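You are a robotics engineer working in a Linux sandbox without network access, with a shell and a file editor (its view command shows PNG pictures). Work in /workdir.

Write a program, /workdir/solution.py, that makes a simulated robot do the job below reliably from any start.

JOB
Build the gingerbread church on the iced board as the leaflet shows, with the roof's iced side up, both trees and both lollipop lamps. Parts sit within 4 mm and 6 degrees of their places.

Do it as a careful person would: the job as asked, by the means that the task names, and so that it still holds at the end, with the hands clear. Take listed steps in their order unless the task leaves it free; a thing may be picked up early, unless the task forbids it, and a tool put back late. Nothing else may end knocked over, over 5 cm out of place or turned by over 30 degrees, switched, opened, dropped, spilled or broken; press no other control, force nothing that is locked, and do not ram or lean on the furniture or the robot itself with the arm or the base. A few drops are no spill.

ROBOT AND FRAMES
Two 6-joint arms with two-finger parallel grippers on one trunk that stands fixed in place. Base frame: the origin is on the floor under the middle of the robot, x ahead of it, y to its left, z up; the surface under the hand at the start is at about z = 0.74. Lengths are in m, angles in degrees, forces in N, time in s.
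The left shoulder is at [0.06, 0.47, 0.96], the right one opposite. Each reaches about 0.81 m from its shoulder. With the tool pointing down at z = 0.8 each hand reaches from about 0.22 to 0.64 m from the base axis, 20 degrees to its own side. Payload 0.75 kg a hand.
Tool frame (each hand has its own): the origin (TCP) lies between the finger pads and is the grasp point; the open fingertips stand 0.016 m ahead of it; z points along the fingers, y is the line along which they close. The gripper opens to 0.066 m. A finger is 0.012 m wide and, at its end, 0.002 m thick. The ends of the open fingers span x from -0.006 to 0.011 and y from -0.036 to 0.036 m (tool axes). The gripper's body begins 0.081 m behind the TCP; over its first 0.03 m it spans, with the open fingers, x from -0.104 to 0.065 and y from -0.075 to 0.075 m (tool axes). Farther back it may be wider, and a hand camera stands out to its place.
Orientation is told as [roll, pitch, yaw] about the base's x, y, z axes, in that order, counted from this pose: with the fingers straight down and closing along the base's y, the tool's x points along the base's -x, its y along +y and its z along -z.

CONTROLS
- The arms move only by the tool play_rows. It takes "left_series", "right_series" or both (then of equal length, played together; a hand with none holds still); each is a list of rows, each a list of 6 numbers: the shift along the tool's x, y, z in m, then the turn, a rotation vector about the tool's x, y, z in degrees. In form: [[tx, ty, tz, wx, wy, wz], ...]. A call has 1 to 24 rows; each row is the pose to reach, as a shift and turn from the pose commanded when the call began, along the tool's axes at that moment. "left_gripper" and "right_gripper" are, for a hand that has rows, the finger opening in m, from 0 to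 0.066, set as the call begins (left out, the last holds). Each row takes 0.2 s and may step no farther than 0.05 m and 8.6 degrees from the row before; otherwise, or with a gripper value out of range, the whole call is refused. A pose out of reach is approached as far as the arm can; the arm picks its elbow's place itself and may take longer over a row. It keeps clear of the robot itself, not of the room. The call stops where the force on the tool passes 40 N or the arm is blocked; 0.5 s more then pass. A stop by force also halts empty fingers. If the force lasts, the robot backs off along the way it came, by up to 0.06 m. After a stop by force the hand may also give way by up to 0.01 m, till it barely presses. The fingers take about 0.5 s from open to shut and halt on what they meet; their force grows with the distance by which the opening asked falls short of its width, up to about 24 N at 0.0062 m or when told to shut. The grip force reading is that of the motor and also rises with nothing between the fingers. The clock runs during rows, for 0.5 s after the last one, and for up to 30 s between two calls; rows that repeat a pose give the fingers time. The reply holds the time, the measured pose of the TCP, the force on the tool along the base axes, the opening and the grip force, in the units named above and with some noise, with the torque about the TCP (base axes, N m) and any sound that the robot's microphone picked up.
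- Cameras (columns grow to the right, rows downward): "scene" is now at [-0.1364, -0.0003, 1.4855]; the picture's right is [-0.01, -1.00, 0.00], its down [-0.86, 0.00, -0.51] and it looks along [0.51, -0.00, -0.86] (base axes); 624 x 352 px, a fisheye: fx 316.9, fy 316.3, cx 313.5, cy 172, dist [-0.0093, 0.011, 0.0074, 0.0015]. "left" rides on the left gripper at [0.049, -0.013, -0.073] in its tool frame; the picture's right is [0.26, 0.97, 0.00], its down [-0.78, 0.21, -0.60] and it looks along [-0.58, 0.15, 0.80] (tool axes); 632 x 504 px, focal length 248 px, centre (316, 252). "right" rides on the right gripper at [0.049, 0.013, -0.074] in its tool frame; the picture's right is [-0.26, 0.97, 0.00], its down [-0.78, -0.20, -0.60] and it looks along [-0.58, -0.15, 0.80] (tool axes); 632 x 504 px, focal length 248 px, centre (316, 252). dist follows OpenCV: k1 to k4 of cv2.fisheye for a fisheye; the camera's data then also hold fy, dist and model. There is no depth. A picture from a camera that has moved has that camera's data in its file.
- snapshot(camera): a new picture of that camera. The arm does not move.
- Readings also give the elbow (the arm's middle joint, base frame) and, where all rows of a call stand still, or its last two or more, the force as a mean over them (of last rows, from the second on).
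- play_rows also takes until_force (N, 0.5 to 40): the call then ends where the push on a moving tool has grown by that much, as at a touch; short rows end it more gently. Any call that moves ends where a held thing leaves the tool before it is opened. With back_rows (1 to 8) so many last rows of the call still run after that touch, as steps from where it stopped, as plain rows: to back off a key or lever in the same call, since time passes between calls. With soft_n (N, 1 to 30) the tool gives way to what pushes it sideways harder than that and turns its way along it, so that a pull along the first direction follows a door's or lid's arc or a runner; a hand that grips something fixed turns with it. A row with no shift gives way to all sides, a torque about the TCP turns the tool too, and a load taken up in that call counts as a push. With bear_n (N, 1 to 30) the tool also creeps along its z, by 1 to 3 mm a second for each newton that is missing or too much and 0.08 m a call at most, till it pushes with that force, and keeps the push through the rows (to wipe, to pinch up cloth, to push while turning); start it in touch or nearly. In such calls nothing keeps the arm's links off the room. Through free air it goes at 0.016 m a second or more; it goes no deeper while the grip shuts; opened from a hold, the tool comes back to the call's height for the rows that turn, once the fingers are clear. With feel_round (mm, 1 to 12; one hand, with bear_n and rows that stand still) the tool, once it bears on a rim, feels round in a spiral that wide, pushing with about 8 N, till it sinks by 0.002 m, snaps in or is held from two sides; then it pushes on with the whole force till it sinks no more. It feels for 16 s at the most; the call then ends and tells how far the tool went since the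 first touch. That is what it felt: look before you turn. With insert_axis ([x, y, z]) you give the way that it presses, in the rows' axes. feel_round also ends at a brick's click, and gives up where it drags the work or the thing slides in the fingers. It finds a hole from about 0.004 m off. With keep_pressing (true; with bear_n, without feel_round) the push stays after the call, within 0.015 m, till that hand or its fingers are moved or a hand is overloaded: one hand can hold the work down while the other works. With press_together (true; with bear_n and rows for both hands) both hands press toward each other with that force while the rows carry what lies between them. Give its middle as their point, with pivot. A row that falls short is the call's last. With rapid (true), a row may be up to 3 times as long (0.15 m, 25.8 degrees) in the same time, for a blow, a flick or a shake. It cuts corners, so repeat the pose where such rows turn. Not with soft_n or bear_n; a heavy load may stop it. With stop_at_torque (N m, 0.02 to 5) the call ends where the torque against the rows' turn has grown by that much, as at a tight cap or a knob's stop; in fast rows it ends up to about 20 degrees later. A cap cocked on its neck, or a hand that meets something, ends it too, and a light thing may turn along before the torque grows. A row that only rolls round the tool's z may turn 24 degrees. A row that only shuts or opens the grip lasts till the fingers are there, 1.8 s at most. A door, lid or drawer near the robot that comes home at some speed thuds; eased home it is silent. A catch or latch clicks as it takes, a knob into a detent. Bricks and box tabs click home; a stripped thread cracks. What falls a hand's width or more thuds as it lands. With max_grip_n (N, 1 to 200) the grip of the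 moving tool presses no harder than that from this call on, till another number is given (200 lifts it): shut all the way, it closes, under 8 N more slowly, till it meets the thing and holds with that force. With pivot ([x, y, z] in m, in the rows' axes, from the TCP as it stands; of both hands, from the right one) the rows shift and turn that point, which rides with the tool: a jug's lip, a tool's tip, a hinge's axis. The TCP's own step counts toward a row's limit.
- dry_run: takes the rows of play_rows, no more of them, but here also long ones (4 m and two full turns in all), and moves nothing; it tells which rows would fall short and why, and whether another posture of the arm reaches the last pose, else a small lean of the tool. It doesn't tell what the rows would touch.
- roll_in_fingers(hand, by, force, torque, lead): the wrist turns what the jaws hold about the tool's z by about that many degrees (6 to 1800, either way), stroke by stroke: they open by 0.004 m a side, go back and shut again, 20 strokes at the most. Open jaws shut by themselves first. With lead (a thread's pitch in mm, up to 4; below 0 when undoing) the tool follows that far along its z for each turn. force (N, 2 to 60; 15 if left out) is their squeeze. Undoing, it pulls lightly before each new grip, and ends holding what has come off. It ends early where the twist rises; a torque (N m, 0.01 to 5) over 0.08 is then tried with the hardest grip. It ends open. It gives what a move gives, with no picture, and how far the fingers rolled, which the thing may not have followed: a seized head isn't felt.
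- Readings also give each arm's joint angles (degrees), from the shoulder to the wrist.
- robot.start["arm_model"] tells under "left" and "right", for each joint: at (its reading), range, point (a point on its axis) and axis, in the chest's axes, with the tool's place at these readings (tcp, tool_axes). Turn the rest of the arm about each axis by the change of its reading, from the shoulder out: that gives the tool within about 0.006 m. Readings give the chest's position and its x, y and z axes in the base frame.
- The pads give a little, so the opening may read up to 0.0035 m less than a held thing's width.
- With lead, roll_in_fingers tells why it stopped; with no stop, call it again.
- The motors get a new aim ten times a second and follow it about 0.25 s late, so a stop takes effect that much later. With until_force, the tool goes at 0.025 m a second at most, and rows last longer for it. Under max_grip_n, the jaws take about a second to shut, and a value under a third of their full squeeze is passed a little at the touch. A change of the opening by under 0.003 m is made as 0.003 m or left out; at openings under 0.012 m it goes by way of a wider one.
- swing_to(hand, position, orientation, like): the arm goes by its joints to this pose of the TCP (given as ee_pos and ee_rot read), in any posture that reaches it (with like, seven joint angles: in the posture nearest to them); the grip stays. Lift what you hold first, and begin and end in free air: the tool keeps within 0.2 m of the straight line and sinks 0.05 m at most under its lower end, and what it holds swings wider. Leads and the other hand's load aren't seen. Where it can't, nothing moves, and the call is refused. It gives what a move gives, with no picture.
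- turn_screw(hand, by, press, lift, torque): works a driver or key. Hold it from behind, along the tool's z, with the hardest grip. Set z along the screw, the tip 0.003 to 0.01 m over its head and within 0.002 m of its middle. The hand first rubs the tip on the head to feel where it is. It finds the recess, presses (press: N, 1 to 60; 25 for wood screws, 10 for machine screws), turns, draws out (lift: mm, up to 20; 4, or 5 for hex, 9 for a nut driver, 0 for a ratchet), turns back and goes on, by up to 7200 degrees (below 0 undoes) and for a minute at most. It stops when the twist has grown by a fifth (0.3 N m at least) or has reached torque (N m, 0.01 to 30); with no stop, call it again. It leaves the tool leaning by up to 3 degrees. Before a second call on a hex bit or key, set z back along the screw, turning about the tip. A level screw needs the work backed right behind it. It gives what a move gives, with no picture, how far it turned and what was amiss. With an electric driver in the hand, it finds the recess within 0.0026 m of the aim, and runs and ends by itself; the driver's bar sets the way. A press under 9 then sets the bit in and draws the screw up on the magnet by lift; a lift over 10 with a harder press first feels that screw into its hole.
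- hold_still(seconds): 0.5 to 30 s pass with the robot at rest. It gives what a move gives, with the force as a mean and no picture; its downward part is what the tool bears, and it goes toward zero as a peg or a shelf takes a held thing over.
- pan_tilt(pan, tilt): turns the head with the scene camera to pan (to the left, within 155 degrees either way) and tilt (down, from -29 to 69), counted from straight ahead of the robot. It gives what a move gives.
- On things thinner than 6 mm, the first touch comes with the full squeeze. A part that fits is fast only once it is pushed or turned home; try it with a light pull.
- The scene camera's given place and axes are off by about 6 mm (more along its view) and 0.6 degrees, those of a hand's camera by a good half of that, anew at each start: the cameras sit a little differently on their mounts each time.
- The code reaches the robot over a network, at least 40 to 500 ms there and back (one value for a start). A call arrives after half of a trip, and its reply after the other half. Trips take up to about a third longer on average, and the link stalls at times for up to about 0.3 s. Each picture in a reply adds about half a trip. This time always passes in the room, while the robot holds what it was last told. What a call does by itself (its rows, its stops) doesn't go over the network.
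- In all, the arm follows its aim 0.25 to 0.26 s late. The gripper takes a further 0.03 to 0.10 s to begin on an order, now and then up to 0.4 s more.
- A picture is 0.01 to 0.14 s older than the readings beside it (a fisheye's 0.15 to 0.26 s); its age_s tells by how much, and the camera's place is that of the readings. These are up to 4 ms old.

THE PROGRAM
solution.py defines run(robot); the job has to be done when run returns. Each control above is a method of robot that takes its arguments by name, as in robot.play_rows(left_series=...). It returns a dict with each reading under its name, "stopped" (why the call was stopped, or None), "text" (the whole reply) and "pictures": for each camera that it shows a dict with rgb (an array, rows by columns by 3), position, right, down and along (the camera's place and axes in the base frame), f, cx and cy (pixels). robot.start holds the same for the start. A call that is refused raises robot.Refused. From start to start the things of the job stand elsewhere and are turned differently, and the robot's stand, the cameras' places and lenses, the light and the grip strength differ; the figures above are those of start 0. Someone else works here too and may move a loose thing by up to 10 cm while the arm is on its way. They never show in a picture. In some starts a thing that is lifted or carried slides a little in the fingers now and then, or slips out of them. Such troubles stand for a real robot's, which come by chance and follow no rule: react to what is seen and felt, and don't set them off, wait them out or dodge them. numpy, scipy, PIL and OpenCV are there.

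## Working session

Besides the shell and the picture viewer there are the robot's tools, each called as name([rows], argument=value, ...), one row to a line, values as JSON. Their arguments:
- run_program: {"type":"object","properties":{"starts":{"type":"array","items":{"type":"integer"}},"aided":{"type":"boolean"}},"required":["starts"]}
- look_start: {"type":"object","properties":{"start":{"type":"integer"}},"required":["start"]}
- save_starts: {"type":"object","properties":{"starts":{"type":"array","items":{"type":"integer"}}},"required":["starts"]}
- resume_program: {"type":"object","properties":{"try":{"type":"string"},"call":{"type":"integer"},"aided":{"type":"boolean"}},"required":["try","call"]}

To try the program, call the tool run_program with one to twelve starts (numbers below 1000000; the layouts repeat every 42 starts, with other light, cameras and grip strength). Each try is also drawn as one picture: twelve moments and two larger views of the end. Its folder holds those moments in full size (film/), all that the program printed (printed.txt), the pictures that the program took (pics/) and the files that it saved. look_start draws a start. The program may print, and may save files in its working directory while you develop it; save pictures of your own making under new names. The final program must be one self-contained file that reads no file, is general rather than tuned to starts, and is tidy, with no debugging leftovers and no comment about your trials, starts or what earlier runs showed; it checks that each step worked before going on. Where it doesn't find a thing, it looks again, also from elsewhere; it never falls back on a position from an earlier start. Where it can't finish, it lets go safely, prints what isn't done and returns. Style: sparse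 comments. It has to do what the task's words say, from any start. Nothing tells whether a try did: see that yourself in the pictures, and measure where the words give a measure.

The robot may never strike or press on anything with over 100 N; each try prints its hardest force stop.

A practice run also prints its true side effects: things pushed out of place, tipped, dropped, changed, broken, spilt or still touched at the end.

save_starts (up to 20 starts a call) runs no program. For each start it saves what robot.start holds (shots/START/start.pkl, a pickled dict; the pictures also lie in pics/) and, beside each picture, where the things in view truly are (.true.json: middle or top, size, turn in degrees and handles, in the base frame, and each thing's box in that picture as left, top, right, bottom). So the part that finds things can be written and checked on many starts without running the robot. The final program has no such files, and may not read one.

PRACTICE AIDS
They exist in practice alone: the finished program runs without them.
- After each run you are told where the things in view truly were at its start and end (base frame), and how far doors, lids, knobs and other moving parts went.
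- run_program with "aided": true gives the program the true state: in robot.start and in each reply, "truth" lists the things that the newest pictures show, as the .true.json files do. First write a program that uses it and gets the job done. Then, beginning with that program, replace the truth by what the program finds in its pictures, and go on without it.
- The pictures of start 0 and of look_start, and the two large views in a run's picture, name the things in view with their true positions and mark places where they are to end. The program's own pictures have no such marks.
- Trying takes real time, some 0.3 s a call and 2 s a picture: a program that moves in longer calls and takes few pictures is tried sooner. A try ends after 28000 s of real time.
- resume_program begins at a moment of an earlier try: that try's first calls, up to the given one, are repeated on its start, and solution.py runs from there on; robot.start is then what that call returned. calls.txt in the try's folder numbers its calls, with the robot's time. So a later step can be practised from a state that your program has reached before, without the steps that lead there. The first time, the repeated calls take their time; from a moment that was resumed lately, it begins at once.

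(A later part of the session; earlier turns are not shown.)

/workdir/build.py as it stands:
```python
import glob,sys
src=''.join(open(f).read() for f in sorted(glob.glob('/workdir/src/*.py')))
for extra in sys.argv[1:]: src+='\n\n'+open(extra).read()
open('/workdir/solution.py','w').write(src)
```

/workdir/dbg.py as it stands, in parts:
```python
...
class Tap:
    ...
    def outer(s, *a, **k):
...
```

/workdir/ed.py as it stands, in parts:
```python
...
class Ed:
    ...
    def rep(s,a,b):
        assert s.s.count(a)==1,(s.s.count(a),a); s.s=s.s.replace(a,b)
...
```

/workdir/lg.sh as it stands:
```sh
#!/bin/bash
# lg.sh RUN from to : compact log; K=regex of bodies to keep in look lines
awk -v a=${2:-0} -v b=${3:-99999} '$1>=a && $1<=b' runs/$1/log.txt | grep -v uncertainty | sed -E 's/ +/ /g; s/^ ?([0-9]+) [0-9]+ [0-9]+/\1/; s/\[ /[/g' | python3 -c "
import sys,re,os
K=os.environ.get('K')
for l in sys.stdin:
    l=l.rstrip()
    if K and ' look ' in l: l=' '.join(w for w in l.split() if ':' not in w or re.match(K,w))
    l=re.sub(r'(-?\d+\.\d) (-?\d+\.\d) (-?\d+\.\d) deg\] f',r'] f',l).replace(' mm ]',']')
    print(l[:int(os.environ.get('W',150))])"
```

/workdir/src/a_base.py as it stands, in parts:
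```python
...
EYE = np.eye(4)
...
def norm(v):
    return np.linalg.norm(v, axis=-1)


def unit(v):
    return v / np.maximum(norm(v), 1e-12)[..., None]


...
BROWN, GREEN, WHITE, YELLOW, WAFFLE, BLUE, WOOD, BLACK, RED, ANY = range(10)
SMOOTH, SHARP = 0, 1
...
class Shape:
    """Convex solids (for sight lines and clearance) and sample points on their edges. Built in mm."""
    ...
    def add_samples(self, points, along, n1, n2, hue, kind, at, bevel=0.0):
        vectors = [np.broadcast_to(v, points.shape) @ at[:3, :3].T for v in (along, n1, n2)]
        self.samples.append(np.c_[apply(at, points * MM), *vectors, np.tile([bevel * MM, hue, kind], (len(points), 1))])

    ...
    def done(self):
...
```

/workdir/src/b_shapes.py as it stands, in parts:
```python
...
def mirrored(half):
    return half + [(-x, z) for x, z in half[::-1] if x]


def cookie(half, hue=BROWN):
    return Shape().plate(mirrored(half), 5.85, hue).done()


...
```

```bash
cd /workdir && cat src/j_work.py
```

```text
# ---------------------------------------------------------------- the work

DOUBTFUL = 2


def squeeze(kind, width):
    """In N. A lamp's head and the spire dent, and plates crack when they are pressed edge to edge."""
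    return {'lollipop': 3 if width > 6 else 10, 'spire': 5}.get(kind, 8 if width > 25 else 18)


class Builder(Planner):
    """Finds the parts, carries each to its place and checks it there."""

    def __init__(self, robot):
        super().__init__(robot)
        self.goals, self.confirmed = leaflet(), None

    def find_from_above(self, body):
        for hand in self.hands:
            self.park(hand)
        for pan, tilt in ((0, 52), (0, 42), (25, 55), (-25, 55)):
            self.robot.pan_tilt(pan=pan, tilt=tilt)
            if self.find_big(self.picture('scene', self.head), body):
                return
        raise Failed('the %s was not found' % body.kind)

    def overview(self, hand, spot, bodies, error, distance=260):
        """A picture from high up, searched for the parts that are missing."""
        picture = self.watch(hand, spot, bodies, error, (distance - 20, distance + 20), elevations=(45, 88), room=28)
        for part in self.parts if picture else ():
            if not part.known:
                self.hunt(part, picture, hand.camera)

    def survey(self):
        for hand in self.hands:
            self.anchor(hand, self.home(hand))
        for body in (*self.trays, self.board):
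            self.find_from_above(body)
        self.leaflet_anchor = self.trays[0].pose
        for hand, tray, e in zip(self.hands, self.trays, (1, -1)):
            calibration = np.eye(len(self.world.P))[np.r_[hand.joints.slot, hand.camera.slot]]
            calibration *= np.repeat([300, 100, 1 / MM], [6, 3, 3])[:, None]
            stops = [(tray, (-50, e * 100, 30), 290), (tray, (-190, e * 30, 20), 260), (tray, (-190, e * 170, 20), 260)]
            for body, spot, distance in stops + [(self.board, (0, 0, 0), 260)] * 3:
                bodies = [b for b in self.things if body in (b, b.parent)]
                self.overview(hand, apply(body.pose, np.array(spot) * MM), bodies, calibration, distance)
            self.park(hand)
        self.surveyed = True

    def free_hand_near(self, spot):
        return min((hand for hand in self.hands if not hand.held), key=lambda hand: norm(SHOULDER[hand.side] - spot))

    def pose_error(self, body, against):
        error = self.error_rows(body, [against], moved(EYE, body.middle), [20, 20, 20])
        return error * (np.r_[norm(np.cross(body.pose[:3, 2], np.eye(3))), 1, 1, 1][:, None] if body.kind in BARRELS else 1)

    def confirm(self, body, views=3, tolerance=1.3):
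        """Looks from a few sides; returns whether the body is where it is thought to be."""
        hand, fits, placed = self.free_hand_near(body.middle), [], body.parent is self.board
        self.park(self.other(hand))
        for _ in range(views):
            error = self.pose_error(body, self.board if placed else hand.camera)
            if self.watch(hand, body.middle, [body] + [self.board] * placed, error, suspects=[body]) and body.seen > 20:
                fits.append(body.fit)
                if body.fit > World.GOOD and self.uncertainty(error) < tolerance:
                    break
        body.strikes, self.confirmed = 0, body
        if placed:
            return not fits or max(fits) > World.FAIR + 0.05
        return len(fits) > 0 and np.mean(fits[-2:]) > World.GOOD - 0.05

    def lose(self, part):
        self.world.attach(part, None, part.pose, spread(0, 0))
        part.known = False
        for goal in self.goals:
            goal.part = None if goal.part is part else goal.part

    def search(self, part):
        """Looks over the table, first where the part was last."""
        last = np.r_[part.middle[:2], TABLE]
        spots = [np.array([x, y, TABLE]) for x in (0.3, 0.45, 0.6) for y in np.arange(-0.5, 0.7, 0.16)]
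        for spot in ([last, last] if last[0] > 0.1 else []) + sorted(spots, key=lambda spot: norm(spot - last)):
            hand = self.free_hand_near(spot)
            self.park(self.other(hand))
            self.overview(hand, spot, [self.board], np.zeros((1, len(self.world.P))), 240)
            if part.known and self.confirm(part):
                return
            part.known = False
        raise Failed('the %s was not found' % part.kind)

    def draw_board_near(self):
        """Slides the board toward the robot by a lamp socket, so that both arms reach all of it."""
        board, T = self.board, self.board.pose
        front = apply(T, board.shape.corners)[:, 0].min()
        way = min(T[0, 3] - 0.35, front - (self.leaflet_anchor[0, 3] - 0.28)) / MM
        others = Obstacles(self.world.placed([b for b in self.things if board in (b, b.parent)]))
        way = next((d - 5 for d in np.arange(5, way, 5) if others.clearance(board.shape.skin, shift(-d) @ T) < 6), way)
        if way < 25:
            return
        G = np.array([shift(u, FRONT_V, 7) @ spin @ turn('y', tilt) @ DOWN @ shift(-3, 0, -12)
                      for u in LAMP_U for spin in SPINS for tilt in (-30, -15, 0, 15, 30)])
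        stage = Stage(self.hands, T[None], norm(G[:, :3, 3]) / (40 * MM) + 8 * G[:, 2, 2], G, [34] * len(G), [34] * len(G), 0,
                      self.obstacles())
        best = stage.settle(np.array([reach_cost(hand, np.array([T @ G, shift(-way) @ T @ G])) for hand in self.hands]))
        if best:
            hand = self.hands[best[0]]
            self.park(self.other(hand))
            self.close_on(hand, board, G[best[1]], 18)
            before = hand.tool.pose
            self.line(hand, shift(-way) @ before, 8)
            after = moved(board.pose, (hand.tool.pose - before)[:3, 3] * [1, 1, 0])
            self.world.attach(board, None, after, level(5, 2, 0.3, 0.5), moved(EYE, hand.tool.pose[:3, 3]))
            self.let_go(hand, 40)
            self.look(hand, [board])
            board.strikes = DOUBTFUL if board.fit < World.GOOD else 0
            self.park(hand)

    def close_on(self, hand, body, G, width):
        before, around = body.pose @ G @ shift(z=-BACK_OFF), self.obstacles([body], [self.other(hand)])
        narrow = max((opened(body.kind, width, room) for room in (ROOM_TO_GRASP, 12, ROOM_TO_LET_GO)),
                     key=lambda w: w / 10 + around.clearance(gripper_skin(w), body.pose @ G, 4))
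        obstacles = self.obstacles(arms=[self.other(hand)])
        free = [w for w in (Hand.WIDE, 45) if obstacles.clearance(hand.skin(hand.solve(before)[0], w)) > 10]
        self.go(hand, before, max(free + [narrow]))
        expected = body.middle
        self.look(hand, [body] * (self.other(hand).held is not body))
        unlike, self.confirmed = body.seen > 25 and body.fit < World.FAIR and body is not self.confirmed, None
        if unlike or norm(body.middle - expected) > 6 * MM:
            body.strikes = DOUBTFUL
            raise Failed('the %s is not where it was' % body.kind)
        self.grip(hand, narrow)
        for _ in range(3):
            self.line(hand, body.pose @ G @ shift(z=-22))
            self.line(hand, body.pose @ G, 6)
            if apart(hand.tool.pose, body.pose @ G)[0] < 3:
                break
        self.grip(hand, 0, 6, max_grip_n=squeeze(body.kind, width))
        if not max(width - 6, 0.5) < hand.opening < width + 2:
            self.let_go(hand, narrow)
            self.world.loosen(body, spread(3, 4) if body in self.parts else level(3, 4))
            body.strikes = DOUBTFUL
            raise Failed('the fingers missed the ' + body.kind)

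    def take(self, hand, part, G, width):
        self.close_on(hand, part, G, width)
        slid = expm(logm(inv(part.pose @ G) @ hand.tool.pose) * [0, 1, 0, 1, 0, 1])
        self.world.attach(part, hand.tool, hand.tool.pose @ inv(G @ slid), spread((1, 2, 1), (1, 0.3, 1)), hand.tool.pose)
        hand.held, hand.width = part, width

    def let_go(self, hand, opening):
        if hand.held and hand.held.kind == 'lollipop':
            self.grip(hand, hand.opening + 3.2, 5)  # It stays upright best if it lands between close fingers.
        else:
            self.follow(hand, [hand.q])  # An arm that still presses would spring aside.
        self.grip(hand, opening, 3)
        hand.held = None
        self.line(hand, hand.tool.pose @ shift(z=-BACK_OFF), 7)

    def measure_held(self, hand, against, focus, tolerance, keep_clear=()):
        """Looks at the held part with the other hand until its pose is known well enough."""
        part, watcher = hand.held, self.other(hand)
        self.world.loosen(part, spread((0.5, 3, 0.5), (1.5, 0.1, 1.5)), hand.tool.pose)
        spin = 0 if part.kind in BARRELS else part.shape.radius / MM / 2
        error = self.error_rows(part, against, moved(part.pose, focus - part.pose[:3, 3]), [20, 20, spin])
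        bodies = [part] + [b for b in against if b.shape]
        for _ in range(3):
            seen = self.watch(watcher, focus, bodies, error, suspects=bodies, extra=keep_clear)
            fits = {b: b.fit for b in bodies if b.seen > 25 and seen}
            if min(fits.values(), default=0) > World.FAIR and self.uncertainty(error) < tolerance:
                return
        if min(fits.values(), default=1) < World.FAIR:
            raise Failed('things do not look as expected around the held ' + part.kind)

    def measure_over(self, goal, hand, T):
        """Measures the held part against what it is to stand on, leaving the way to the tool pose T free."""
        self.look(hand, [self.board])
        way = gripper(T, Hand.WIDE) + gripper(T @ shift(z=-BACK_OFF), Hand.WIDE) + gripper(shift(z=goal.hover) @ T, Hand.WIDE)
        self.measure_held(hand, [g.part for g in goal.supports] or [self.board], hand.held.pose[:3, 3] - [0, 0, 10 * MM], 0.9, way)

    def carry(self, part, goal):
        """Brings the part above its place. Returns the hand and the pose, relative to the target, to let go at."""
        hand = next((hand for hand in self.hands if hand.held is part), None)
        if not hand:
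            (hand, G, width, _), *_ = self.plan(part, goal)[0]
            self.park(self.other(hand))
            self.take(hand, part, G, width)
            self.line(hand, shift(z=40) @ hand.tool.pose, 7)
        for _ in range(6):
            self.park(self.other(hand))
            holds, release = self.plan(part, goal)
            planned, other = inv(part.local), self.other(hand)
            if len(holds) > 1:
                _, G, width, at = holds[1]
                self.go(hand, at @ planned)
                self.measure_held(hand, [other.camera], part.middle, 1.5)
            else:
                T = goal.target(self.board) @ release @ planned
                self.go(hand, shift(z=goal.hover) @ T)
                self.measure_over(goal, hand, T)
            mm, degrees = apart(planned, inv(part.local))
            if mm > 4 or degrees > 7:
                continue
            if len(holds) == 1:
                return hand, release
            self.take(other, part, G, width)
            self.let_go(hand, opened(part.kind, hand.width, ROOM_TO_GRASP))
            hand = other
        raise Failed('the %s never came to lie well in a hand' % part.kind)

    def glance(self, goal, hand):
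        """The other hand looks again, from where it is, at the held part and what it is to stand on."""
        self.world.loosen(hand.held, spread((0.1, 1, 0.1), (0.5, 0.03, 0.5)), hand.tool.pose)
        self.look(self.other(hand), [hand.held] + [g.part for g in goal.supports])

    def peck(self, goal, hand, place, top, bottom):
        """Lines the part up just above a tight passage and sinks, barely pressing. Returns whether it got through."""
        part = hand.held

        def height():
            return (part.pose - place(0))[2, 3] / MM

        for k in range(5):
            if k:
                self.line(hand, shift(z=7) @ hand.tool.pose, 4)
            self.line(hand, place(top + 3) @ inv(part.local), 4)
            if not k:
                self.glance(goal, hand)
            point = part.pose[:3, 3] + [0, 0, top * MM / 3]
            off = logm(moved(place(top + 3), -point) @ inv(moved(part.pose, -point)))
            if not top or norm(off * [15, 15, 30, 1 / MM, 1 / MM, 0]) < 0.6 + 0.15 * k:
                break
        level = (top + 3 + height()) / 2
        for aim in [*np.arange(top - 3.5, -2, -1.5), -2.5]:
            self.sink(hand, level - aim)
            level = aim
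            if height() - aim > (1.8 if goal.supports else 3):
                return False
            if bottom and height() < bottom - 4:
                break
        return True

    def seat(self, goal, hand, release):
        """Lowers the part into its place, measuring anew wherever it catches, and lets go."""
        part, aim = hand.held, np.zeros(2)

        def place(lift):
            return shift(*aim, lift) @ goal.target(self.board, lift) @ release

        def height():
            return (part.pose - place(0))[2, 3] / MM

        def rise(to):
            self.line(hand, shift(z=max(to - height(), 0)) @ hand.tool.pose, 4)

        def measure():
            self.world.loosen(self.board, level(0.1, 0.4))
            for support in goal.supports:
                self.world.loosen(support.part, spread(0.4, 0.3))
            self.measure_over(goal, hand, place(0) @ inv(part.local))

        def landed(check):
            if height() < 3:
                check()
            return (apply(part.pose, part.shape.corners) - apply(place(0), part.shape.corners))[:, 2].max() < 2 * MM

        try:
            for attempt in range(10):
                gates, aim = goal.ahead(height()), 0.15 * attempt * self.rng.uniform(-1, 1, 2)
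                if attempt or height() < gates[0][0] + 7:
                    rise(gates[0][0] + 10)
                    measure()
                for gate in gates:
                    if not self.peck(goal, hand, place, *gate):
                        break
                if landed(lambda: self.glance(goal, hand)) or landed(measure):
                    break
            else:
                raise Failed('the %s does not go in' % part.kind)
        except Failed:
            rise(goal.hover)
            raise
        self.leave(goal, hand)

    def leave(self, goal, hand):
        """Lets go of the part in its place and looks at what it and its supports do."""
        part, world, supports = hand.held, self.world, [g.part for g in goal.supports]
        world.attach(part, self.board, goal.target(self.board), spread(goal.play, 0.8))
        goal.part = part
        self.let_go(hand, opened(part.kind, hand.width, ROOM_TO_LET_GO))
        world.loosen(self.board, level(0.1, 0.3))
        for support in supports:
            world.loosen(support, spread((1, 0.3, 0.3), 0.3))
        fits = []
        for looker in (self.other(hand), hand):
            self.look(looker, [part, *supports])
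            fits += [part.fit] if part.seen > 25 else []
        if min(fits, default=0) < World.GOOD - 0.05:
            part.strikes = DOUBTFUL

    def buried(self, part):
        """Whether other parts lie on it."""
        return part.parent is self.board and max(self.world.overlap(part, shift(z=z) @ part.pose) for z in (4, 8, 12)) > 1.5

    def straighten(self, goal):
        """Has a close look at a part that seems to stand off, and if it does, puts it in anew."""
        part, (G, widths, costs) = goal.part, grasps(goal.kind)
        goal.nudges -= 1
        self.world.loosen(part, spread(1.5, 1.5))
        if not self.confirm(part):
            self.lose(part)
        if not goal.part or goal.miss() < goal.askew:
            return
        costs = costs + 0.5 * self.rng.random(len(costs))
        openings = [opened(goal.kind, w, ROOM_TO_LET_GO) for w in widths]
        stage = Stage(self.hands, part.pose @ symmetries(goal.kind), costs, G, widths, openings, goal.gates[-1][0] + 10,
                      self.obstacles([part]))
        if best := stage.settle(0):
            hand = self.hands[best[0]]
            self.park(self.other(hand))
            self.take(hand, part, inv(part.pose) @ stage.chosen[best] @ G[best[1]], widths[best[1]])
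            self.seat(goal, hand, goal.releases[0][0])

    def inspect(self):
        """Looks the finished church over once more, the parts that topple easily first."""
        goals = [goal for goal in self.goals if not self.buried(goal.part)]
        for goal in goals:
            self.world.loosen(goal.part, spread(goal.play, 0.5))
        for goal in goals[::-1]:
            if self.uncertainty(self.pose_error(goal.part, self.board)) > 1.2 and not self.confirm(goal.part, 2, 1):
                goal.part.strikes = DOUBTFUL

    def tidy_up(self):
        """Parks the arms and has another look at all that is in doubt."""
        for hand in self.hands:
            if hand.held and hand.opening < max(hand.width - 7, 0.5):
                self.lose(hand.held)
                hand.held = None
        for hand in sorted(self.hands, key=lambda hand: bool(hand.held)):
            self.park(hand)
        for body in sorted(self.things, key=lambda body: -body.middle[2] if body in self.parts else -9):
            doubtful = body.known and body.strikes >= DOUBTFUL and body not in [hand.held for hand in self.hands]
            if doubtful and not self.buried(body) and not self.confirm(body):
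                if body in self.parts:
                    self.lose(body)
                else:
                    self.find_from_above(body)
                    self.confirm(body)
        for goal in self.goals:
            if goal.part and (goal.part.parent is not self.board or goal.miss() > 3 and not self.buried(goal.part)):
                goal.part = None

    def install(self, goal):
        spare = [p for p in self.parts if p.kind == goal.kind and p not in [g.part for g in self.goals]]
        held = [hand.held for hand in self.hands]
        spare.sort(key=lambda p: (p not in held, not p.known, norm(p.middle - self.board.middle)))
        part = spare[0 if spare[0] in held else goal.setbacks // 2 % len(spare)]
        if not part.known:
            goal.setbacks += 2
            self.search(part)
            goal.setbacks -= 2
        elif not part.parent and not self.confirm(part):
            self.lose(part)
            raise Failed('the %s is not where it was' % part.kind)
        self.seat(goal, *self.carry(part, goal))

    def build(self):
        self.survey()
        for _ in range(3):
            with contextlib.suppress(Failed):
                self.tidy_up()
                self.draw_board_near()
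        inspected, goal = False, self.goals[0]
        while goal.setbacks < 7:
            try:
                self.tidy_up()
                busy = any(hand.held for hand in self.hands)
                askew = [g for g in self.goals if g.part and g.miss() > g.askew and g.nudges and not busy and not self.buried(g.part)]
                empty = [g for g in self.goals if not g.part]
                if askew or empty:
                    inspected, goal = False, (askew + empty)[0]
                    (self.straighten if askew else self.install)(goal)
                elif inspected:
                    return
                else:
                    self.inspect()
                    inspected = True
            except Failed as problem:
                goal.setbacks += 1
                print('Trying again:', problem)
        raise Failed('the %s could not be put in its place' % goal.kind)

    def set_down(self, hand):
        """Lays what the hand holds on a free spot."""
        obstacles, options = self.obstacles([hand.held], [self.other(hand)]), []
        skin = np.r_[gripper_skin(Hand.WIDE), placed_skin(hand.held.shape.skin, hand.held.local)]
        for x, y, yaw, tilt, roll in self.rng.uniform((250, -550, 0, 0, 0), (600, 550, 360, 80, 360), (1500, 5)):
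            T = shift(x, y) @ turn('z', yaw) @ turn('y', tilt) @ DOWN @ turn('z', roll)
            T[2, 3] = TABLE + 11 * MM - (apply(T, skin[:, :3])[:, 2] - skin[:, 3]).min()
            if np.isfinite(reach_cost(hand, np.array([T, shift(z=50) @ T, T @ shift(z=-BACK_OFF)]))):
                options.append(T)
        for T in sorted(options, key=lambda T: apply(T @ hand.held.local, hand.held.shape.middle)[2]):
            if obstacles.clearance(hand.skin(hand.solve(T)[0], Hand.WIDE)) > 2 and self.travel(hand, hand.solve(shift(z=50) @ T)[0]):
                self.line(hand, T, 5)
                break
        self.lose(hand.held)
        self.let_go(hand, min(hand.width + ROOM_TO_GRASP, Hand.WIDE))

    def finish(self):
        """Frees and parks the hands, and tells what is not done."""
        for hand in self.hands:
            with contextlib.suppress(Failed):
                if hand.held:
                    self.set_down(hand)
            with contextlib.suppress(Failed):
                self.park(hand)
        for goal in self.goals:
            if not goal.part or goal.miss() > 1:
                print('Not done: %s %s.' % (goal.kind, 'sits askew' if goal.part else 'is not in its place'))


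def run(robot):
    builder = Builder(robot)
    try:
        builder.build()
    except Failed as problem:
        print('Giving up:', problem)
    builder.finish()
```

```bash
cd /workdir && cat dbg.py && cat rp.py && cat ed.py && cat tmp/roof.py
```

```text
import pickle, time, traceback, base64, zlib, sys
LOG = open('log.txt', 'w')
STOP_AFTER, STATE, SKIP = 99, None, ()
#OPTIONS
np.set_printoptions(suppress=True, linewidth=220, precision=2)


class Tap:
    def __init__(s, robot):
        s.robot, s.start, s.Refused, s.n, s.truth, s.clock, s.t0 = robot, robot.start, robot.Refused, 0, [], 0, time.time()

    def __getattr__(s, name):
        def call(**k):
            s.n += 1
            r = getattr(s.robot, name)(**k)
            s.truth, s.clock = r.get('truth', s.truth) if name == 'snapshot' else s.truth, r.get('clock', s.clock)
            if r['stopped'] or 'sound' in r or 'out of reach' in r['text']:
                say('!!', name, r['stopped'], r.get('sound'), [l for l in r['text'].split('\n') if not l.startswith(('left_', 'right_', 'chest', 'head', 'clock', 'left joints', 'right joints'))], r['left_ee_pos'], r['right_ee_pos'])
            return r
        return call


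def say(*a):
    print('%4d %5.0f %4.0f' % (TAP.n, TAP.clock, time.time() - TAP.t0), *a, file=LOG, flush=True)


def six(T):
    d = logm(T)
    return '[%5.1f %5.1f %5.1f mm %5.1f %5.1f %5.1f deg]' % (*d[3:] / MM, *d[:3] / DEG)


def traced(name, show):
    inner = getattr(Builder, name)

    def outer(s, *a, **k):
        t = time.time()
        try:
            r = inner(s, *a, **k)
        except Failed as e:
            say('FAILED in', name, e)
            raise
        text = show(s, r, *a, **k)
        if text:
            say(name, text, '(%.1fs)' % (time.time() - t) if time.time() - t > 4 else '')
        return r
    setattr(Builder, name, outer)


def show_look(s, picture, hand, *a, **k):
    if picture is None:
        return 'REJECTED %.2f' % s.world.agreement()
    seen = [b for b in s.things if b.seen]
    found = s.world.outlines(picture, hand.camera, seen, 3)
    im = cv2.resize(np.clip(picture.rgb, 0, 255).astype(np.uint8), None, fx=2, fy=2, interpolation=cv2.INTER_CUBIC)
    for o in found.values():
        for p, w in zip(o.pixels, o.match(np.zeros(len(o.hue)), 0.9)[1]):
            cv2.circle(im, tuple(((p * 2 + .5) * 16).round().astype(int)), 14, (0, 255, 255) if w > .4 else (255, 0, 255), -1, cv2.LINE_AA, 4)
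    cv2.imwrite('v%04d.jpg' % TAP.n, im[::-1, ::-1, ::-1], [cv2.IMWRITE_JPEG_QUALITY, 80])
    short = lambda b: ''.join(w[:2] for w in b.kind.split()) + str(s.things.index(b))
    return hand.side[0] + ' ' + ' '.join('%s:%.0f/%d' % (short(b), 100 * b.fit, b.seen) for b in seen)


def true_error(s, b):
    d = [(np.array(t['centre']) - b.middle, t.get('tilt'), t['yaw']) for t in TAP.truth if t['name'].split()[-1] == b.kind.split()[-1]]
    d = min(d, key=lambda x: norm(x[0])) if d else None
    return '%s tilt %s yaw %s' % ((d[0] / MM).round(1), d[1], d[2]) if d and norm(d[0]) < 0.05 else '-'


def checkpoint(s):
    W, ix = s.world, lambda b: None if b is None else s.world.bodies.index(b)
    state = dict(n=TAP.n, P=W.P, bodies=[(ix(b.parent), b.local, b.known) for b in W.bodies], parts=[ix(g.part) for g in ALL_GOALS],
                 hands=[({k: v for k, v in vars(h).items() if isinstance(v, (np.ndarray, int, float))}, ix(h.held), h.joints.q) for h in s.hands],
                 own={k: v for k, v in vars(s).items() if k in ('gains', 'leaflet_anchor', 'surveyed')},
                 start={**{k: v for k, v in TAP.start.items() if '_ee_' in k}, 'pictures': {c: {**p, 'rgb': p['rgb'].shape} if not isinstance(p['rgb'], tuple) else p for c, p in TAP.start['pictures'].items()}})
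    for p in state['start']['pictures'].values():
        p['rgb'] = p['rgb'] if isinstance(p['rgb'], tuple) else p['rgb'].shape
    pickle.dump(state, open('state%04d.pkl' % TAP.n, 'wb'))
    say('checkpoint', TAP.n)


def restore(s, state):
    W = s.world
    W.P, TAP.n = state['P'], state['n']
    for b, (parent, local, known) in zip(W.bodies, state['bodies']):
        b.parent, b.local, b.known = None if parent is None else W.bodies[parent], local, known
    for g, k in zip(ALL_GOALS, state['parts']):
        g.part = None if k is None else W.bodies[k]
    for h, (values, held, q) in zip(s.hands, state['hands']):
        vars(h).update({k: v for k, v in values.items() if np.shape(v) == np.shape(getattr(h, k))})
        h.held, h.joints.q = None if held is None else W.bodies[held], q
    vars(s).update(state['own'])


def part_off(s, hand):
    goal, release = s.now
    B, got = s.board.pose, hand.held.pose @ inv(release)
    want = goal.target(s.board, (got - goal.target(s.board))[2, 3] / MM)
    return six(pose(B[:3, :3].T @ got[:3, :3] @ want[:3, :3].T @ B[:3, :3], B[:3, :3].T @ (got - want)[:3, 3]))


def show_line(s, ok, hand, T, *a, **k):
    e = pose((hand.tool.pose @ inv(T))[:3, :3], (hand.tool.pose - T)[:3, 3])
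    extra = 'part ' + part_off(s, hand) if hand.held and getattr(s, 'now', None) else ''
    return '%s off %s f %s %s' % (hand.side[0], six(e), np.array(s.reply[hand.side + '_ft_force']), extra)


inner_seat, inner_install = Builder.seat, Builder.install


def seat(s, goal, hand, release, **k):
    s.now = goal, release
    try:
        return inner_seat(s, goal, hand, release, **k)
    finally:
        s.now = None


def install(s, goal):
    k = ALL_GOALS.index(goal)
    if k >= STOP_AFTER:
        raise SystemExit
    checkpoint(s)
    say('=====', k, goal.kind)
    inner_install(s, goal)
    if goal.part:
        say('placed', k, goal.kind, six(inv(goal.at) @ goal.part.local), 'true-est', true_error(s, goal.part))


Builder.seat, Builder.install = seat, install
traced('look', show_look)
traced('line', show_line)
def show_sink(s, r, hand, mm):
    goal, release = s.now
    return 'part %s step %.1f f %s' % (part_off(s, hand), mm, np.array(s.reply[hand.side + '_ft_force']))


traced('sink', show_sink)
traced('peck', lambda s, r, goal, hand, place, top, bottom: '%s %s %s' % (goal.kind, top, 'through' if r else 'CAUGHT'))
traced('grip', lambda s, r, hand, opening, *a, **k: '%s %s -> %.1f' % (hand.side[0], opening, hand.opening))
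traced('hunt', lambda s, r, b, *a, **k: '%s %s %.2f %s %s' % (b.kind, b.middle.round(3) * 1000, b.fit, b.pose[:3, 2], true_error(s, b)) if r else '')
traced('plan', lambda s, r, part, goal: ' > '.join('%s %s dir %s' % (h.side[0], (G[:3, 3] / MM).round(0), G[:3, 2]) for h, G, w, at in r[0]) + ' release ' + six(r[1]))
traced('take', lambda s, r, hand, part, G, w: '%s %s' % (part.kind, six(inv(G) @ inv(part.local))))
traced('survey', lambda s, r: ' '.join('\n   %s %s %s' % (h.side, h.joints.local / DEG, six(inv(h.mount) @ h.camera.local)) for h in s.hands) + ' '.join('\n   %s %s %s' % (b.kind, b.known, b.middle.round(4) * 1000) for b in [s.board] + s.parts[-4:]))
traced('confirm', lambda s, r, b, *a, **k: '%s %s true-est %s' % (b.kind, r, true_error(s, b)))
traced('straighten', lambda s, r, g: '%s %s' % (g.kind, six(inv(g.at) @ g.part.local)))
traced('anchor', lambda s, r, h, q: '%s adrift %s off %s' % (h.side, h.adrift, (h.joints.q - q) / DEG))
traced('inspect', lambda s, r: 'done')
traced('seat', lambda s, r, *a, **k: '')
traced('lose', lambda s, r, b: b.kind)
traced('search', lambda s, r, b: b.kind)
traced('measure_held', lambda s, r, hand, *a, **k: '%s in hand %s true-est %s' % (hand.held.kind, six(inv(hand.held.local)), true_error(s, hand.held)))
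traced('carry', lambda s, r, *a: '')
traced('close_on', lambda s, r, *a: '')
traced('uncertainty', lambda s, r, e: '%.2f' % r)
traced('draw_board_near', lambda s, r: '%s %.1f' % (s.board.pose[:3, 3] * 1000, heading(s.board.pose)))


inner_follow, MOVES = Motion.follow, []


def follow(s, hand, path, *a, **k):
    q0 = hand.joints.q.copy()
    inner_follow(s, hand, path, *a, **k)
    MOVES.append((TAP.n, hand.side, q0, np.array(path) - hand.joints.local, hand.command.copy(), hand.joints.q.copy(), hand.held and hand.held.kind))


Motion.follow = follow


def run(robot):
    global TAP, ALL_GOALS
    TAP = Tap(robot)
    state = STATE and pickle.loads(zlib.decompress(base64.b64decode(STATE)))
    if state:
        TAP.start = {**state['start'], 'pictures': {c: {**p, 'rgb': np.zeros(p['rgb'], np.uint8)} for c, p in state['start']['pictures'].items()}}
    builder = Builder(TAP)
    ALL_GOALS = list(builder.goals)
    builder.goals = [g for k, g in enumerate(ALL_GOALS) if k not in SKIP]
    try:
        if state:
            restore(builder, state)
            builder.survey = builder.draw_board_near = lambda: None
        try:
            builder.build()
        except Failed as e:
            print('Giving up:', e)
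        builder.finish()
        for k, g in enumerate(ALL_GOALS):
            if g.part:
                say('final', k, g.kind, six(inv(g.at) @ g.part.local), 'miss %.2f' % g.miss())
        if TAP.truth:
            for name in ('scene', 'left', 'right'):
                TAP.snapshot(camera=name)
                say('truth', name, TAP.truth)
    except SystemExit:
        pass
    except Exception:
        say(traceback.format_exc())
        print(traceback.format_exc()[-600:])
    pickle.dump(MOVES, open('moves.pkl', 'wb'))
    say('end', [h.joints.local / DEG for h in builder.hands])
    print('calls', TAP.n, 'real %.0f s' % (time.time() - TAP.t0), 'cpu %.0f' % time.process_time())
"""Offline access to a run's pictures with the world of a checkpoint."""
from dev import *
import json
class Still:
    class Refused(Exception): pass
def builder(run,n):
    st=pickle.load(open(f'runs/{run}/state{n:04d}.pkl','rb'));R=Still()
    R.start={**st['start'],'pictures':{c:{**p,'rgb':np.zeros(p['rgb'],np.uint8)} for c,p in st['start']['pictures'].items()}}
    B=Builder(R);W=B.world;W.P=st['P'].copy()
    for b,(parent,local,known) in zip(W.bodies,st['bodies']): b.parent,b.local,b.known=None if parent is None else W.bodies[parent],local,known
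    for g,k in zip(B.goals,st['parts']): g.part=None if k is None else W.bodies[k]
    for h,(values,held,q) in zip(B.hands,st['hands']):
        vars(h).update({k:v for k,v in values.items() if np.shape(v)==np.shape(getattr(h,k))});h.held,h.joints.q=None if held is None else W.bodies[held],q
    vars(B).update(st['own']);B.run=run
    calls=[l.split() for l in open(f'runs/{run}/calls.txt')];ids=[int(c[0]) for c in calls if 'snapshot' in c[-1]]
    B.files=dict(zip(ids,[f for f in sorted(glob.glob(f'runs/{run}/pics/*.json'),key=lambda f:int(os.path.basename(f).split('_')[0])) if '/000_' not in f and 'true' not in f]))
    B.moves=pickle.load(open(f'runs/{run}/moves.pkl','rb'))
    return B
def shot(B,n):
    f=B.files[n];d=json.load(open(f));d['rgb']=load(f[:-4]+'png');side=f[:-5].split('_')[-1];hand=B.hands[SIDES.index(side)]
    for m in B.moves:
        if m[0]<=n: B.hands[SIDES.index(m[1])].joints.q=m[5]
    B.robot.snapshot=lambda camera:{'pictures':{camera:d}}
    return hand
"""Small editing helper: with Ed('j') as e: e.rep(a,b); e.cut(a,b,new)"""
import glob
class Ed:
    def __init__(s,k): s.f=k if '.' in k else glob.glob('/workdir/src/%s_*.py'%k)[0]; s.s=open(s.f).read()
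    def __enter__(s): return s
    def __exit__(s,t,*a):
        if t is None: open(s.f,'w').write(s.s)
    def rep(s,a,b):
        assert s.s.count(a)==1,(s.s.count(a),a); s.s=s.s.replace(a,b)
    def cut(s,a,b,new):
        i=s.s.index(a); j=s.s.index(b,i) if b else len(s.s); s.s=s.s[:i]+new+s.s[j:]
import sys; sys.path.insert(0,'.')
from rp import *
import re
ims=[];acc=[]
for run,cp,ns in [('038_start4',683,range(684,900)),('038_start9',730,range(731,930)),('038_start2',692,range(693,1000))]:
    B=builder(run,cp);roofs=[p for p in B.parts if p.kind=='roof panel'];out=[]
    for n in ns:
        if n not in B.files: continue
        h=shot(B,n);pic=B.picture(h.side,h.camera);eye=h.camera.pose
        for r in roofs:
            T=r.pose;s=T[:3,3]+T[:3,2]*.037-eye[:3,3]
            c=unit(s)@T[:3,1]
            if c>.6 and pic.shows(pic.pixels(eye,apply(T,r.shape.corners))).mean()>.7: out.append((c/norm(s),n,r))
    for _,n,r in sorted(out,key=lambda o:-o[0])[:3]:
        sv=B.world.save();h=shot(B,n);B.world.loosen(h.tool,spread(.2,1));pic=B.look(h);eye=h.camera.pose
        X,Z=np.meshgrid(np.arange(-80,80,.25),np.arange(80,-6,-.25))
        P=apply(r.pose,np.stack([X,X*0-2.93,Z],-1)*MM)
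        im=np.clip(pic.colours(pic.pixels(eye,P)),0,255).astype(np.uint8);acc.append(im.copy())
        for z in (0,73.9): im[int((80-z)*4),::6]=(0,255,255)
        for x in (-72.9,0,72.9): im[::6,int((80+x)*4)]=(0,255,255)
        ims.append(label(im,'%d %.2f'%(n,r.fit)));B.world.load(sv)
save('tmp/a.png',grid(ims[:12],3));np.save('tmp/roofs.npy',np.array(acc))
```

```bash
cd /workdir && cp -r src bak/src_038 && cat > tmp/e1.py <<'EOF'
import sys; sys.path.insert(0,'.')
from ed import Ed
with Ed('a') as e:
    e.rep("SMOOTH, SHARP = 0, 1", "SMOOTH, SHARP, PIPING = range(3)")
    e.rep("""    def plate(self, outline,""", """    def add_piping(self, a, b, count, hue):
        \"\"\"A thin line of icing between two points on a face that looks along -y.\"\"\"
        a, b, face = np.array(a, float), np.array(b, float), (0, -1, 0)
        self.add_samples(a + np.outer((np.arange(count) + 0.5) / count, b - a), unit(b - a), face, face, hue, PIPING, EYE)

    def plate(self, outline,""")
with Ed('b') as e:
    e.rep("""def cap_shape():""", """def roof_shape():
    s, face = Shape().plate(mirrored([(72.9, 0), (72.9, 73.9)]), 5.85, BROWN), np.array([0, -2.95, 36.95])
    for e in (1, -1):
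        s.add_piping(face + (-69.6, 0, e * 33.15), face + (69.6, 0, e * 33.15), 28, BROWN)
        s.add_piping(face + (e * 69.6, 0, -33.15), face + (e * 69.6, 0, 33.15), 16, BROWN)
        for x, z in itertools.product(np.arange(-3, 4), np.arange(-1.5, 2)):
            s.add_piping(*(face + (18.17 * (x + t), 0, 16.63 * (z + e * t)) for t in (-0.5, 0.5)), 2, BROWN)
    return s.done()


def cap_shape():""")
    e.rep("'roof panel': cookie([(72.9, 0), (72.9, 73.9)]),", "'roof panel': roof_shape(),")
with Ed('c') as e:
    e.rep("""        sharp = shape.kind == SHARP
""", """        sharp, piping = shape.kind != SMOOTH, shape.kind == PIPING
""")
    e.rep("np.where(sharp, np.minimum(f1, f2) < 0, np.abs(f1) < 0.131)", "np.where(sharp, np.minimum(f1, f2) < -0.35 * piping, np.abs(f1) < 0.131)")
    e.rep("""        self.hue = shape.hue[self.index]
        self.behind = np.where(self.crease, self.hue, hues[2, clear])
""", """        self.hue, self.piping = shape.hue[self.index], piping[self.index]
        self.behind = np.where(self.crease, self.hue, hues[2, clear])
        self.faint = (self.behind == self.hue) & ~self.piping
""")
    e.rep("self.trust = np.where(self.crease, 0.3, 1) / (1 + 0.12 * alike)", "self.trust = np.where(self.crease, 0.3 + 0.3 * self.piping, 1) / (1 + 0.12 * alike)")
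    e.rep('''        """Finds colour steps along each normal: their offsets in pixels and how well they fit."""''',
          '''        """Finds colour steps (or pale lines) along each normal: their offsets in pixels and how well they fit."""''')
    e.rep("""        slope = norm(C[:, 2:] - C[:, :-2])
        before, peak, after = slope[:, :-2], slope[:, 1:-1], slope[:, 2:]
""", """        piping, blue = self.piping[:, None], C[..., 2]
        signal = np.where(piping, blue[:, 1:-1], norm(C[:, 2:] - C[:, :-2]))
        before, peak, after = signal[:, :-2], signal[:, 1:-1], signal[:, 2:]
""")
    e.rep("contrast = np.maximum(peak - 4, 0) / (norm(C[:, 2:-2]) + 30)", "contrast = np.maximum(peak - 4 - piping * np.maximum(blue[:, :-4], blue[:, 4:]), 0) / (norm(C[:, 2:-2]) + 30)")
    e.rep("fit *= 1.02 - black[:, 4:] * (self.behind != BLACK)[:, None]", "fit = np.where(piping, 0.7, fit * (1.02 - black[:, 4:] * (self.behind != BLACK)[:, None]))")
    e.rep("np.maximum(dark, ~distinct[:, 0] * np.maximum(", "np.maximum(dark, self.faint * np.maximum(")
    e.rep("weights=np.where(self.behind == self.hue, 0.25, 1))", "weights=np.where(self.faint, 0.25, 1))")
with Ed('h') as e:
    e.rep("np.where(o.behind == o.hue, 0.1, 0.7)", "np.where(o.faint, 0.1, 0.7)")
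EOF
python3 tmp/e1.py && python3 build.py && K='roof|ropa|=====' W=170 ./lg.sh 038_start1 690 960 | head -90; ls runs/038_start1/state*
```

```text
runs/038_start1/state0046.pkl
runs/038_start1/state0076.pkl
runs/038_start1/state0114.pkl
runs/038_start1/state0170.pkl
runs/038_start1/state0216.pkl
runs/038_start1/state0265.pkl
runs/038_start1/state0316.pkl
runs/038_start1/state0377.pkl
runs/038_start1/state0430.pkl
runs/038_start1/state0486.pkl
```

```bash
cd /workdir && cat lg.sh; K='.' W=190 ./lg.sh 038_start1 430 490 | cut -c1-190
```

```text
#!/bin/bash
# lg.sh RUN from to : compact log; K=regex of bodies to keep in look lines
awk -v a=${2:-0} -v b=${3:-99999} '$1>=a && $1<=b' runs/$1/log.txt | grep -v uncertainty | sed -E 's/ +/ /g; s/^ ?([0-9]+) [0-9]+ [0-9]+/\1/; s/\[ /[/g' | python3 -c "
import sys,re,os
K=os.environ.get('K')
for l in sys.stdin:
    l=l.rstrip()
    if K and ' look ' in l: l=' '.join(w for w in l.split() if ':' not in w or re.match(K,w))
    l=re.sub(r'(-?\d+\.\d) (-?\d+\.\d) (-?\d+\.\d) deg\] f',r'] f',l).replace(' mm ]',']')
    print(l[:int(os.environ.get('W',150))])"
430 checkpoint 430
430 ===== 8 roof panel
430 plan l [-1. 0. 61.] dir [-0.26 -0. -0.97] release [0.0 0.0 0.4 mm 1.0 -0.0 0.0 deg] (15.7s)
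432 look l letr1:67/473 ropa7:54/235 ropa8:65/199 caca9:70/85 lo21:84/12 lo22:75/97
433 grip l 22 -> 22.4
434 line l off [-0.6 0.2 0.9] f [1.6 0.5 1.8]
435 line l off [-0.3 0.1 1.1] f [0.6 0.8 3.1]
436 grip l 0 -> 4.6
436 take roof panel [1.0 -0.0 0.3 mm 0.0 -0.0 -0.0 deg] (9.4s)
437 line l off [-1.6 -0.0 -0.9] f [-0.4 0.3 -3.6]
437 plan l [-2. 0. 61.] dir [-0.26 -0. -0.97] release [0.0 0.0 0.4 mm 1.0 -0.0 0.0 deg]
441 look l bo0:49/97 ritr2:62/26 nawa3:57/62 nawa4:71/100 ga6:75/165 ropa7:44/105 (18.2s)
443 look r nawa3:47/76 ga5:65/18 ga6:59/143 ropa7:42/191 lotowa10:72/21 (14.4s)
446 look r bo0:58/119 ritr2:63/277 nawa4:67/121 ga6:76/109 ropa7:68/171 lotrha14:74/19 ca19:79/155 sp20:81/14 (6.2s)
448 look r bo0:66/241 ritr2:56/108 nawa3:51/36 nawa4:70/179 ga5:75/45 ga6:73/147 ropa7:50/230 lotowa10:77/21 (13.9s)
448 measure_held roof panel in hand [-4.8 0.1 66.6 mm -0.5 -165.3 3.3 deg] true-est [7. -0.2 0.6] tilt 44 yaw 89.0 (78.9s)
449 plan l [-5. 0. 67.] dir [-0.25 -0.04 -0.97] release [-0.0 0.0 0.4 mm 1.0 0.0 0.0 deg] (7.5s)
451 look l bo0:46/98 ritr2:56/37 nawa3:62/92 nawa4:76/75 ga6:75/187 ropa7:47/103 uptowa13:71/14 (25.4s)
453 look r bo0:54/19 nawa3:57/61 ga5:75/32 ga6:59/74 ropa7:60/173 lotowa10:64/33 lotowa11:64/52 uptowa12:60/32 (12.2s)
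457 look r bo0:57/92 ritr2:53/573 nawa3:69/174 nawa4:70/181 ga5:65/49 ga6:75/236 ropa7:74/172 lotrha14:75/127 lotrha15:77/153 uptrha16:77/50 (6.8s)
460 look r bo0:55/143 nawa3:51/46 nawa4:66/158 ga5:70/12 ga6:70/98 ropa7:58/221 lotowa10:77/35 lotowa11:72/34 uptowa12:65/41
460 measure_held roof panel in hand [-5.5 -0.7 65.9 mm 0.1 -164.3 3.8 deg] true-est [8.1 -1.3 0.9] tilt 47 yaw 90.0 (82.8s)
461 line l off [0.7 1.2 -0.2] f [-0.2 -0.9 2.2] part [-1.7 0.9 10.0 mm 0.2 0.3 0.3 deg]
462 look r bo0:55/133 nawa3:50/41 nawa4:67/144 ga6:66/115 ropa7:57/222 lotowa10:79/36 lotowa11:73/35 uptowa12:65/55 uptowa13:49/12 (5.1s)
463 line l off [-0.2 0.5 -1.2] f [-0.9 0.4 -4.3] part [-1.4 0.7 15.0 mm -0.3 -0.1 -0.1 deg]
464 line l off [0.6 1.2 0.5] f [-1.9 3.6 2.1] part [-1.5 0.5 10.4 mm -0.1 0.2 0.1 deg]
465 line l off [-0.2 0.9 -1.9] f [-1. 0.9 -4.2] part [-2.6 0.3 15.5 mm -0.2 0.3 0.3 deg]
466 line l off [0.3 1.3 -2.9] f [0.4 1.3 1.5] part [-2.0 0.1 7.0 mm -0.2 0.6 0.2 deg]
467 line l off [0.0 -0.0 0.3] f [-0.1 -0.8 -4.2] part [-2.0 0.1 14.2 mm -0.3 0.6 0.2 deg]
468 line l off [0.5 0.6 0.4] f [1.9 -1.5 2.3] part [-1.0 0.4 10.3 mm -0.1 0.3 0.2 deg]
469 line l off [0.2 0.6 -1.3] f [-0.6 0.6 -5.4] part [-1.8 0.5 15.9 mm -0.3 0.4 0.3 deg]
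470 line l off [1.1 -0.5 0.2] f [0.2 -1.2 2. ] part [0.1 1.0 10.1 mm -0.1 0.4 0.1 deg]
471 sink part [0.5 1.2 3.9 mm 0.1 0.4 0.2 deg] step 6.6 f [1.5 -1.7 1.6]
472 sink part [-0.6 0.7 2.3 mm 0.1 0.4 0.2 deg] step 1.5 f [0.9 -1.1 2.7]
473 sink part [-0.2 0.6 1.9 mm 0.1 0.3 0.2 deg] step 1.5 f [-0.1 -0.3 3.5]
474 sink part [0.9 -0.4 0.1 mm 0.1 0.4 -0.1 deg] step 1.5 f [-1.2 0.2 2.7]
475 sink part [1.6 -0.3 -0.6 mm 0.2 0.4 -0.2 deg] step 1.5 f [0.1 -0.4 4.2]
475 peck roof panel 7 CAUGHT (27.9s)
476 look r bo0:59/146 nawa3:47/29 nawa4:68/138 ga5:24/15 ga6:66/122 ropa7:55/218 lotowa10:80/58 lotowa11:65/44 uptowa12:64/62 uptowa13:71/20 (7.1s)
478 grip l 15 -> 14.5
479 line l off [1.9 -0.5 0.1] f [3.1 -5.3 -3.9]
480 look r bo0:59/162 nawa3:49/34 nawa4:68/161 ga5:71/48 ga6:72/127 ropa7:47/280 lotowa10:78/64 lotowa11:72/51 uptowa12:61/58 uptowa13:64/54 (11.8s)
481 look l bo0:49/202 ritr2:53/41 nawa3:50/32 nawa4:67/137 ga5:45/33 ga6:74/177 ropa7:72/247 lotowa10:61/83 lotowa11:70/81 uptowa12:67/20 uptowa13:71/99 (7.4s)
481 placed 8 roof panel [1.5 1.8 -0.5 mm 1.4 0.1 0.3 deg] true-est [6.2 -2.2 1.2] tilt 45 yaw 91.0
486 checkpoint 486
486 ===== 9 roof panel
486 plan l [3. -0. 61.] dir [-0. 0. -1.] release [0.0 0.1 -0.4 mm 18.0 -0.0 0.0 deg] (4.3s)
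488 look l letr1:65/310 ropa8:57/202 caca9:61/78 lo21:74/87 lo22:66/97
489 grip l 22 -> 21.1
490 line l off [-1.9 1.1 0.9] f [0.9 1.4 2.4]
```

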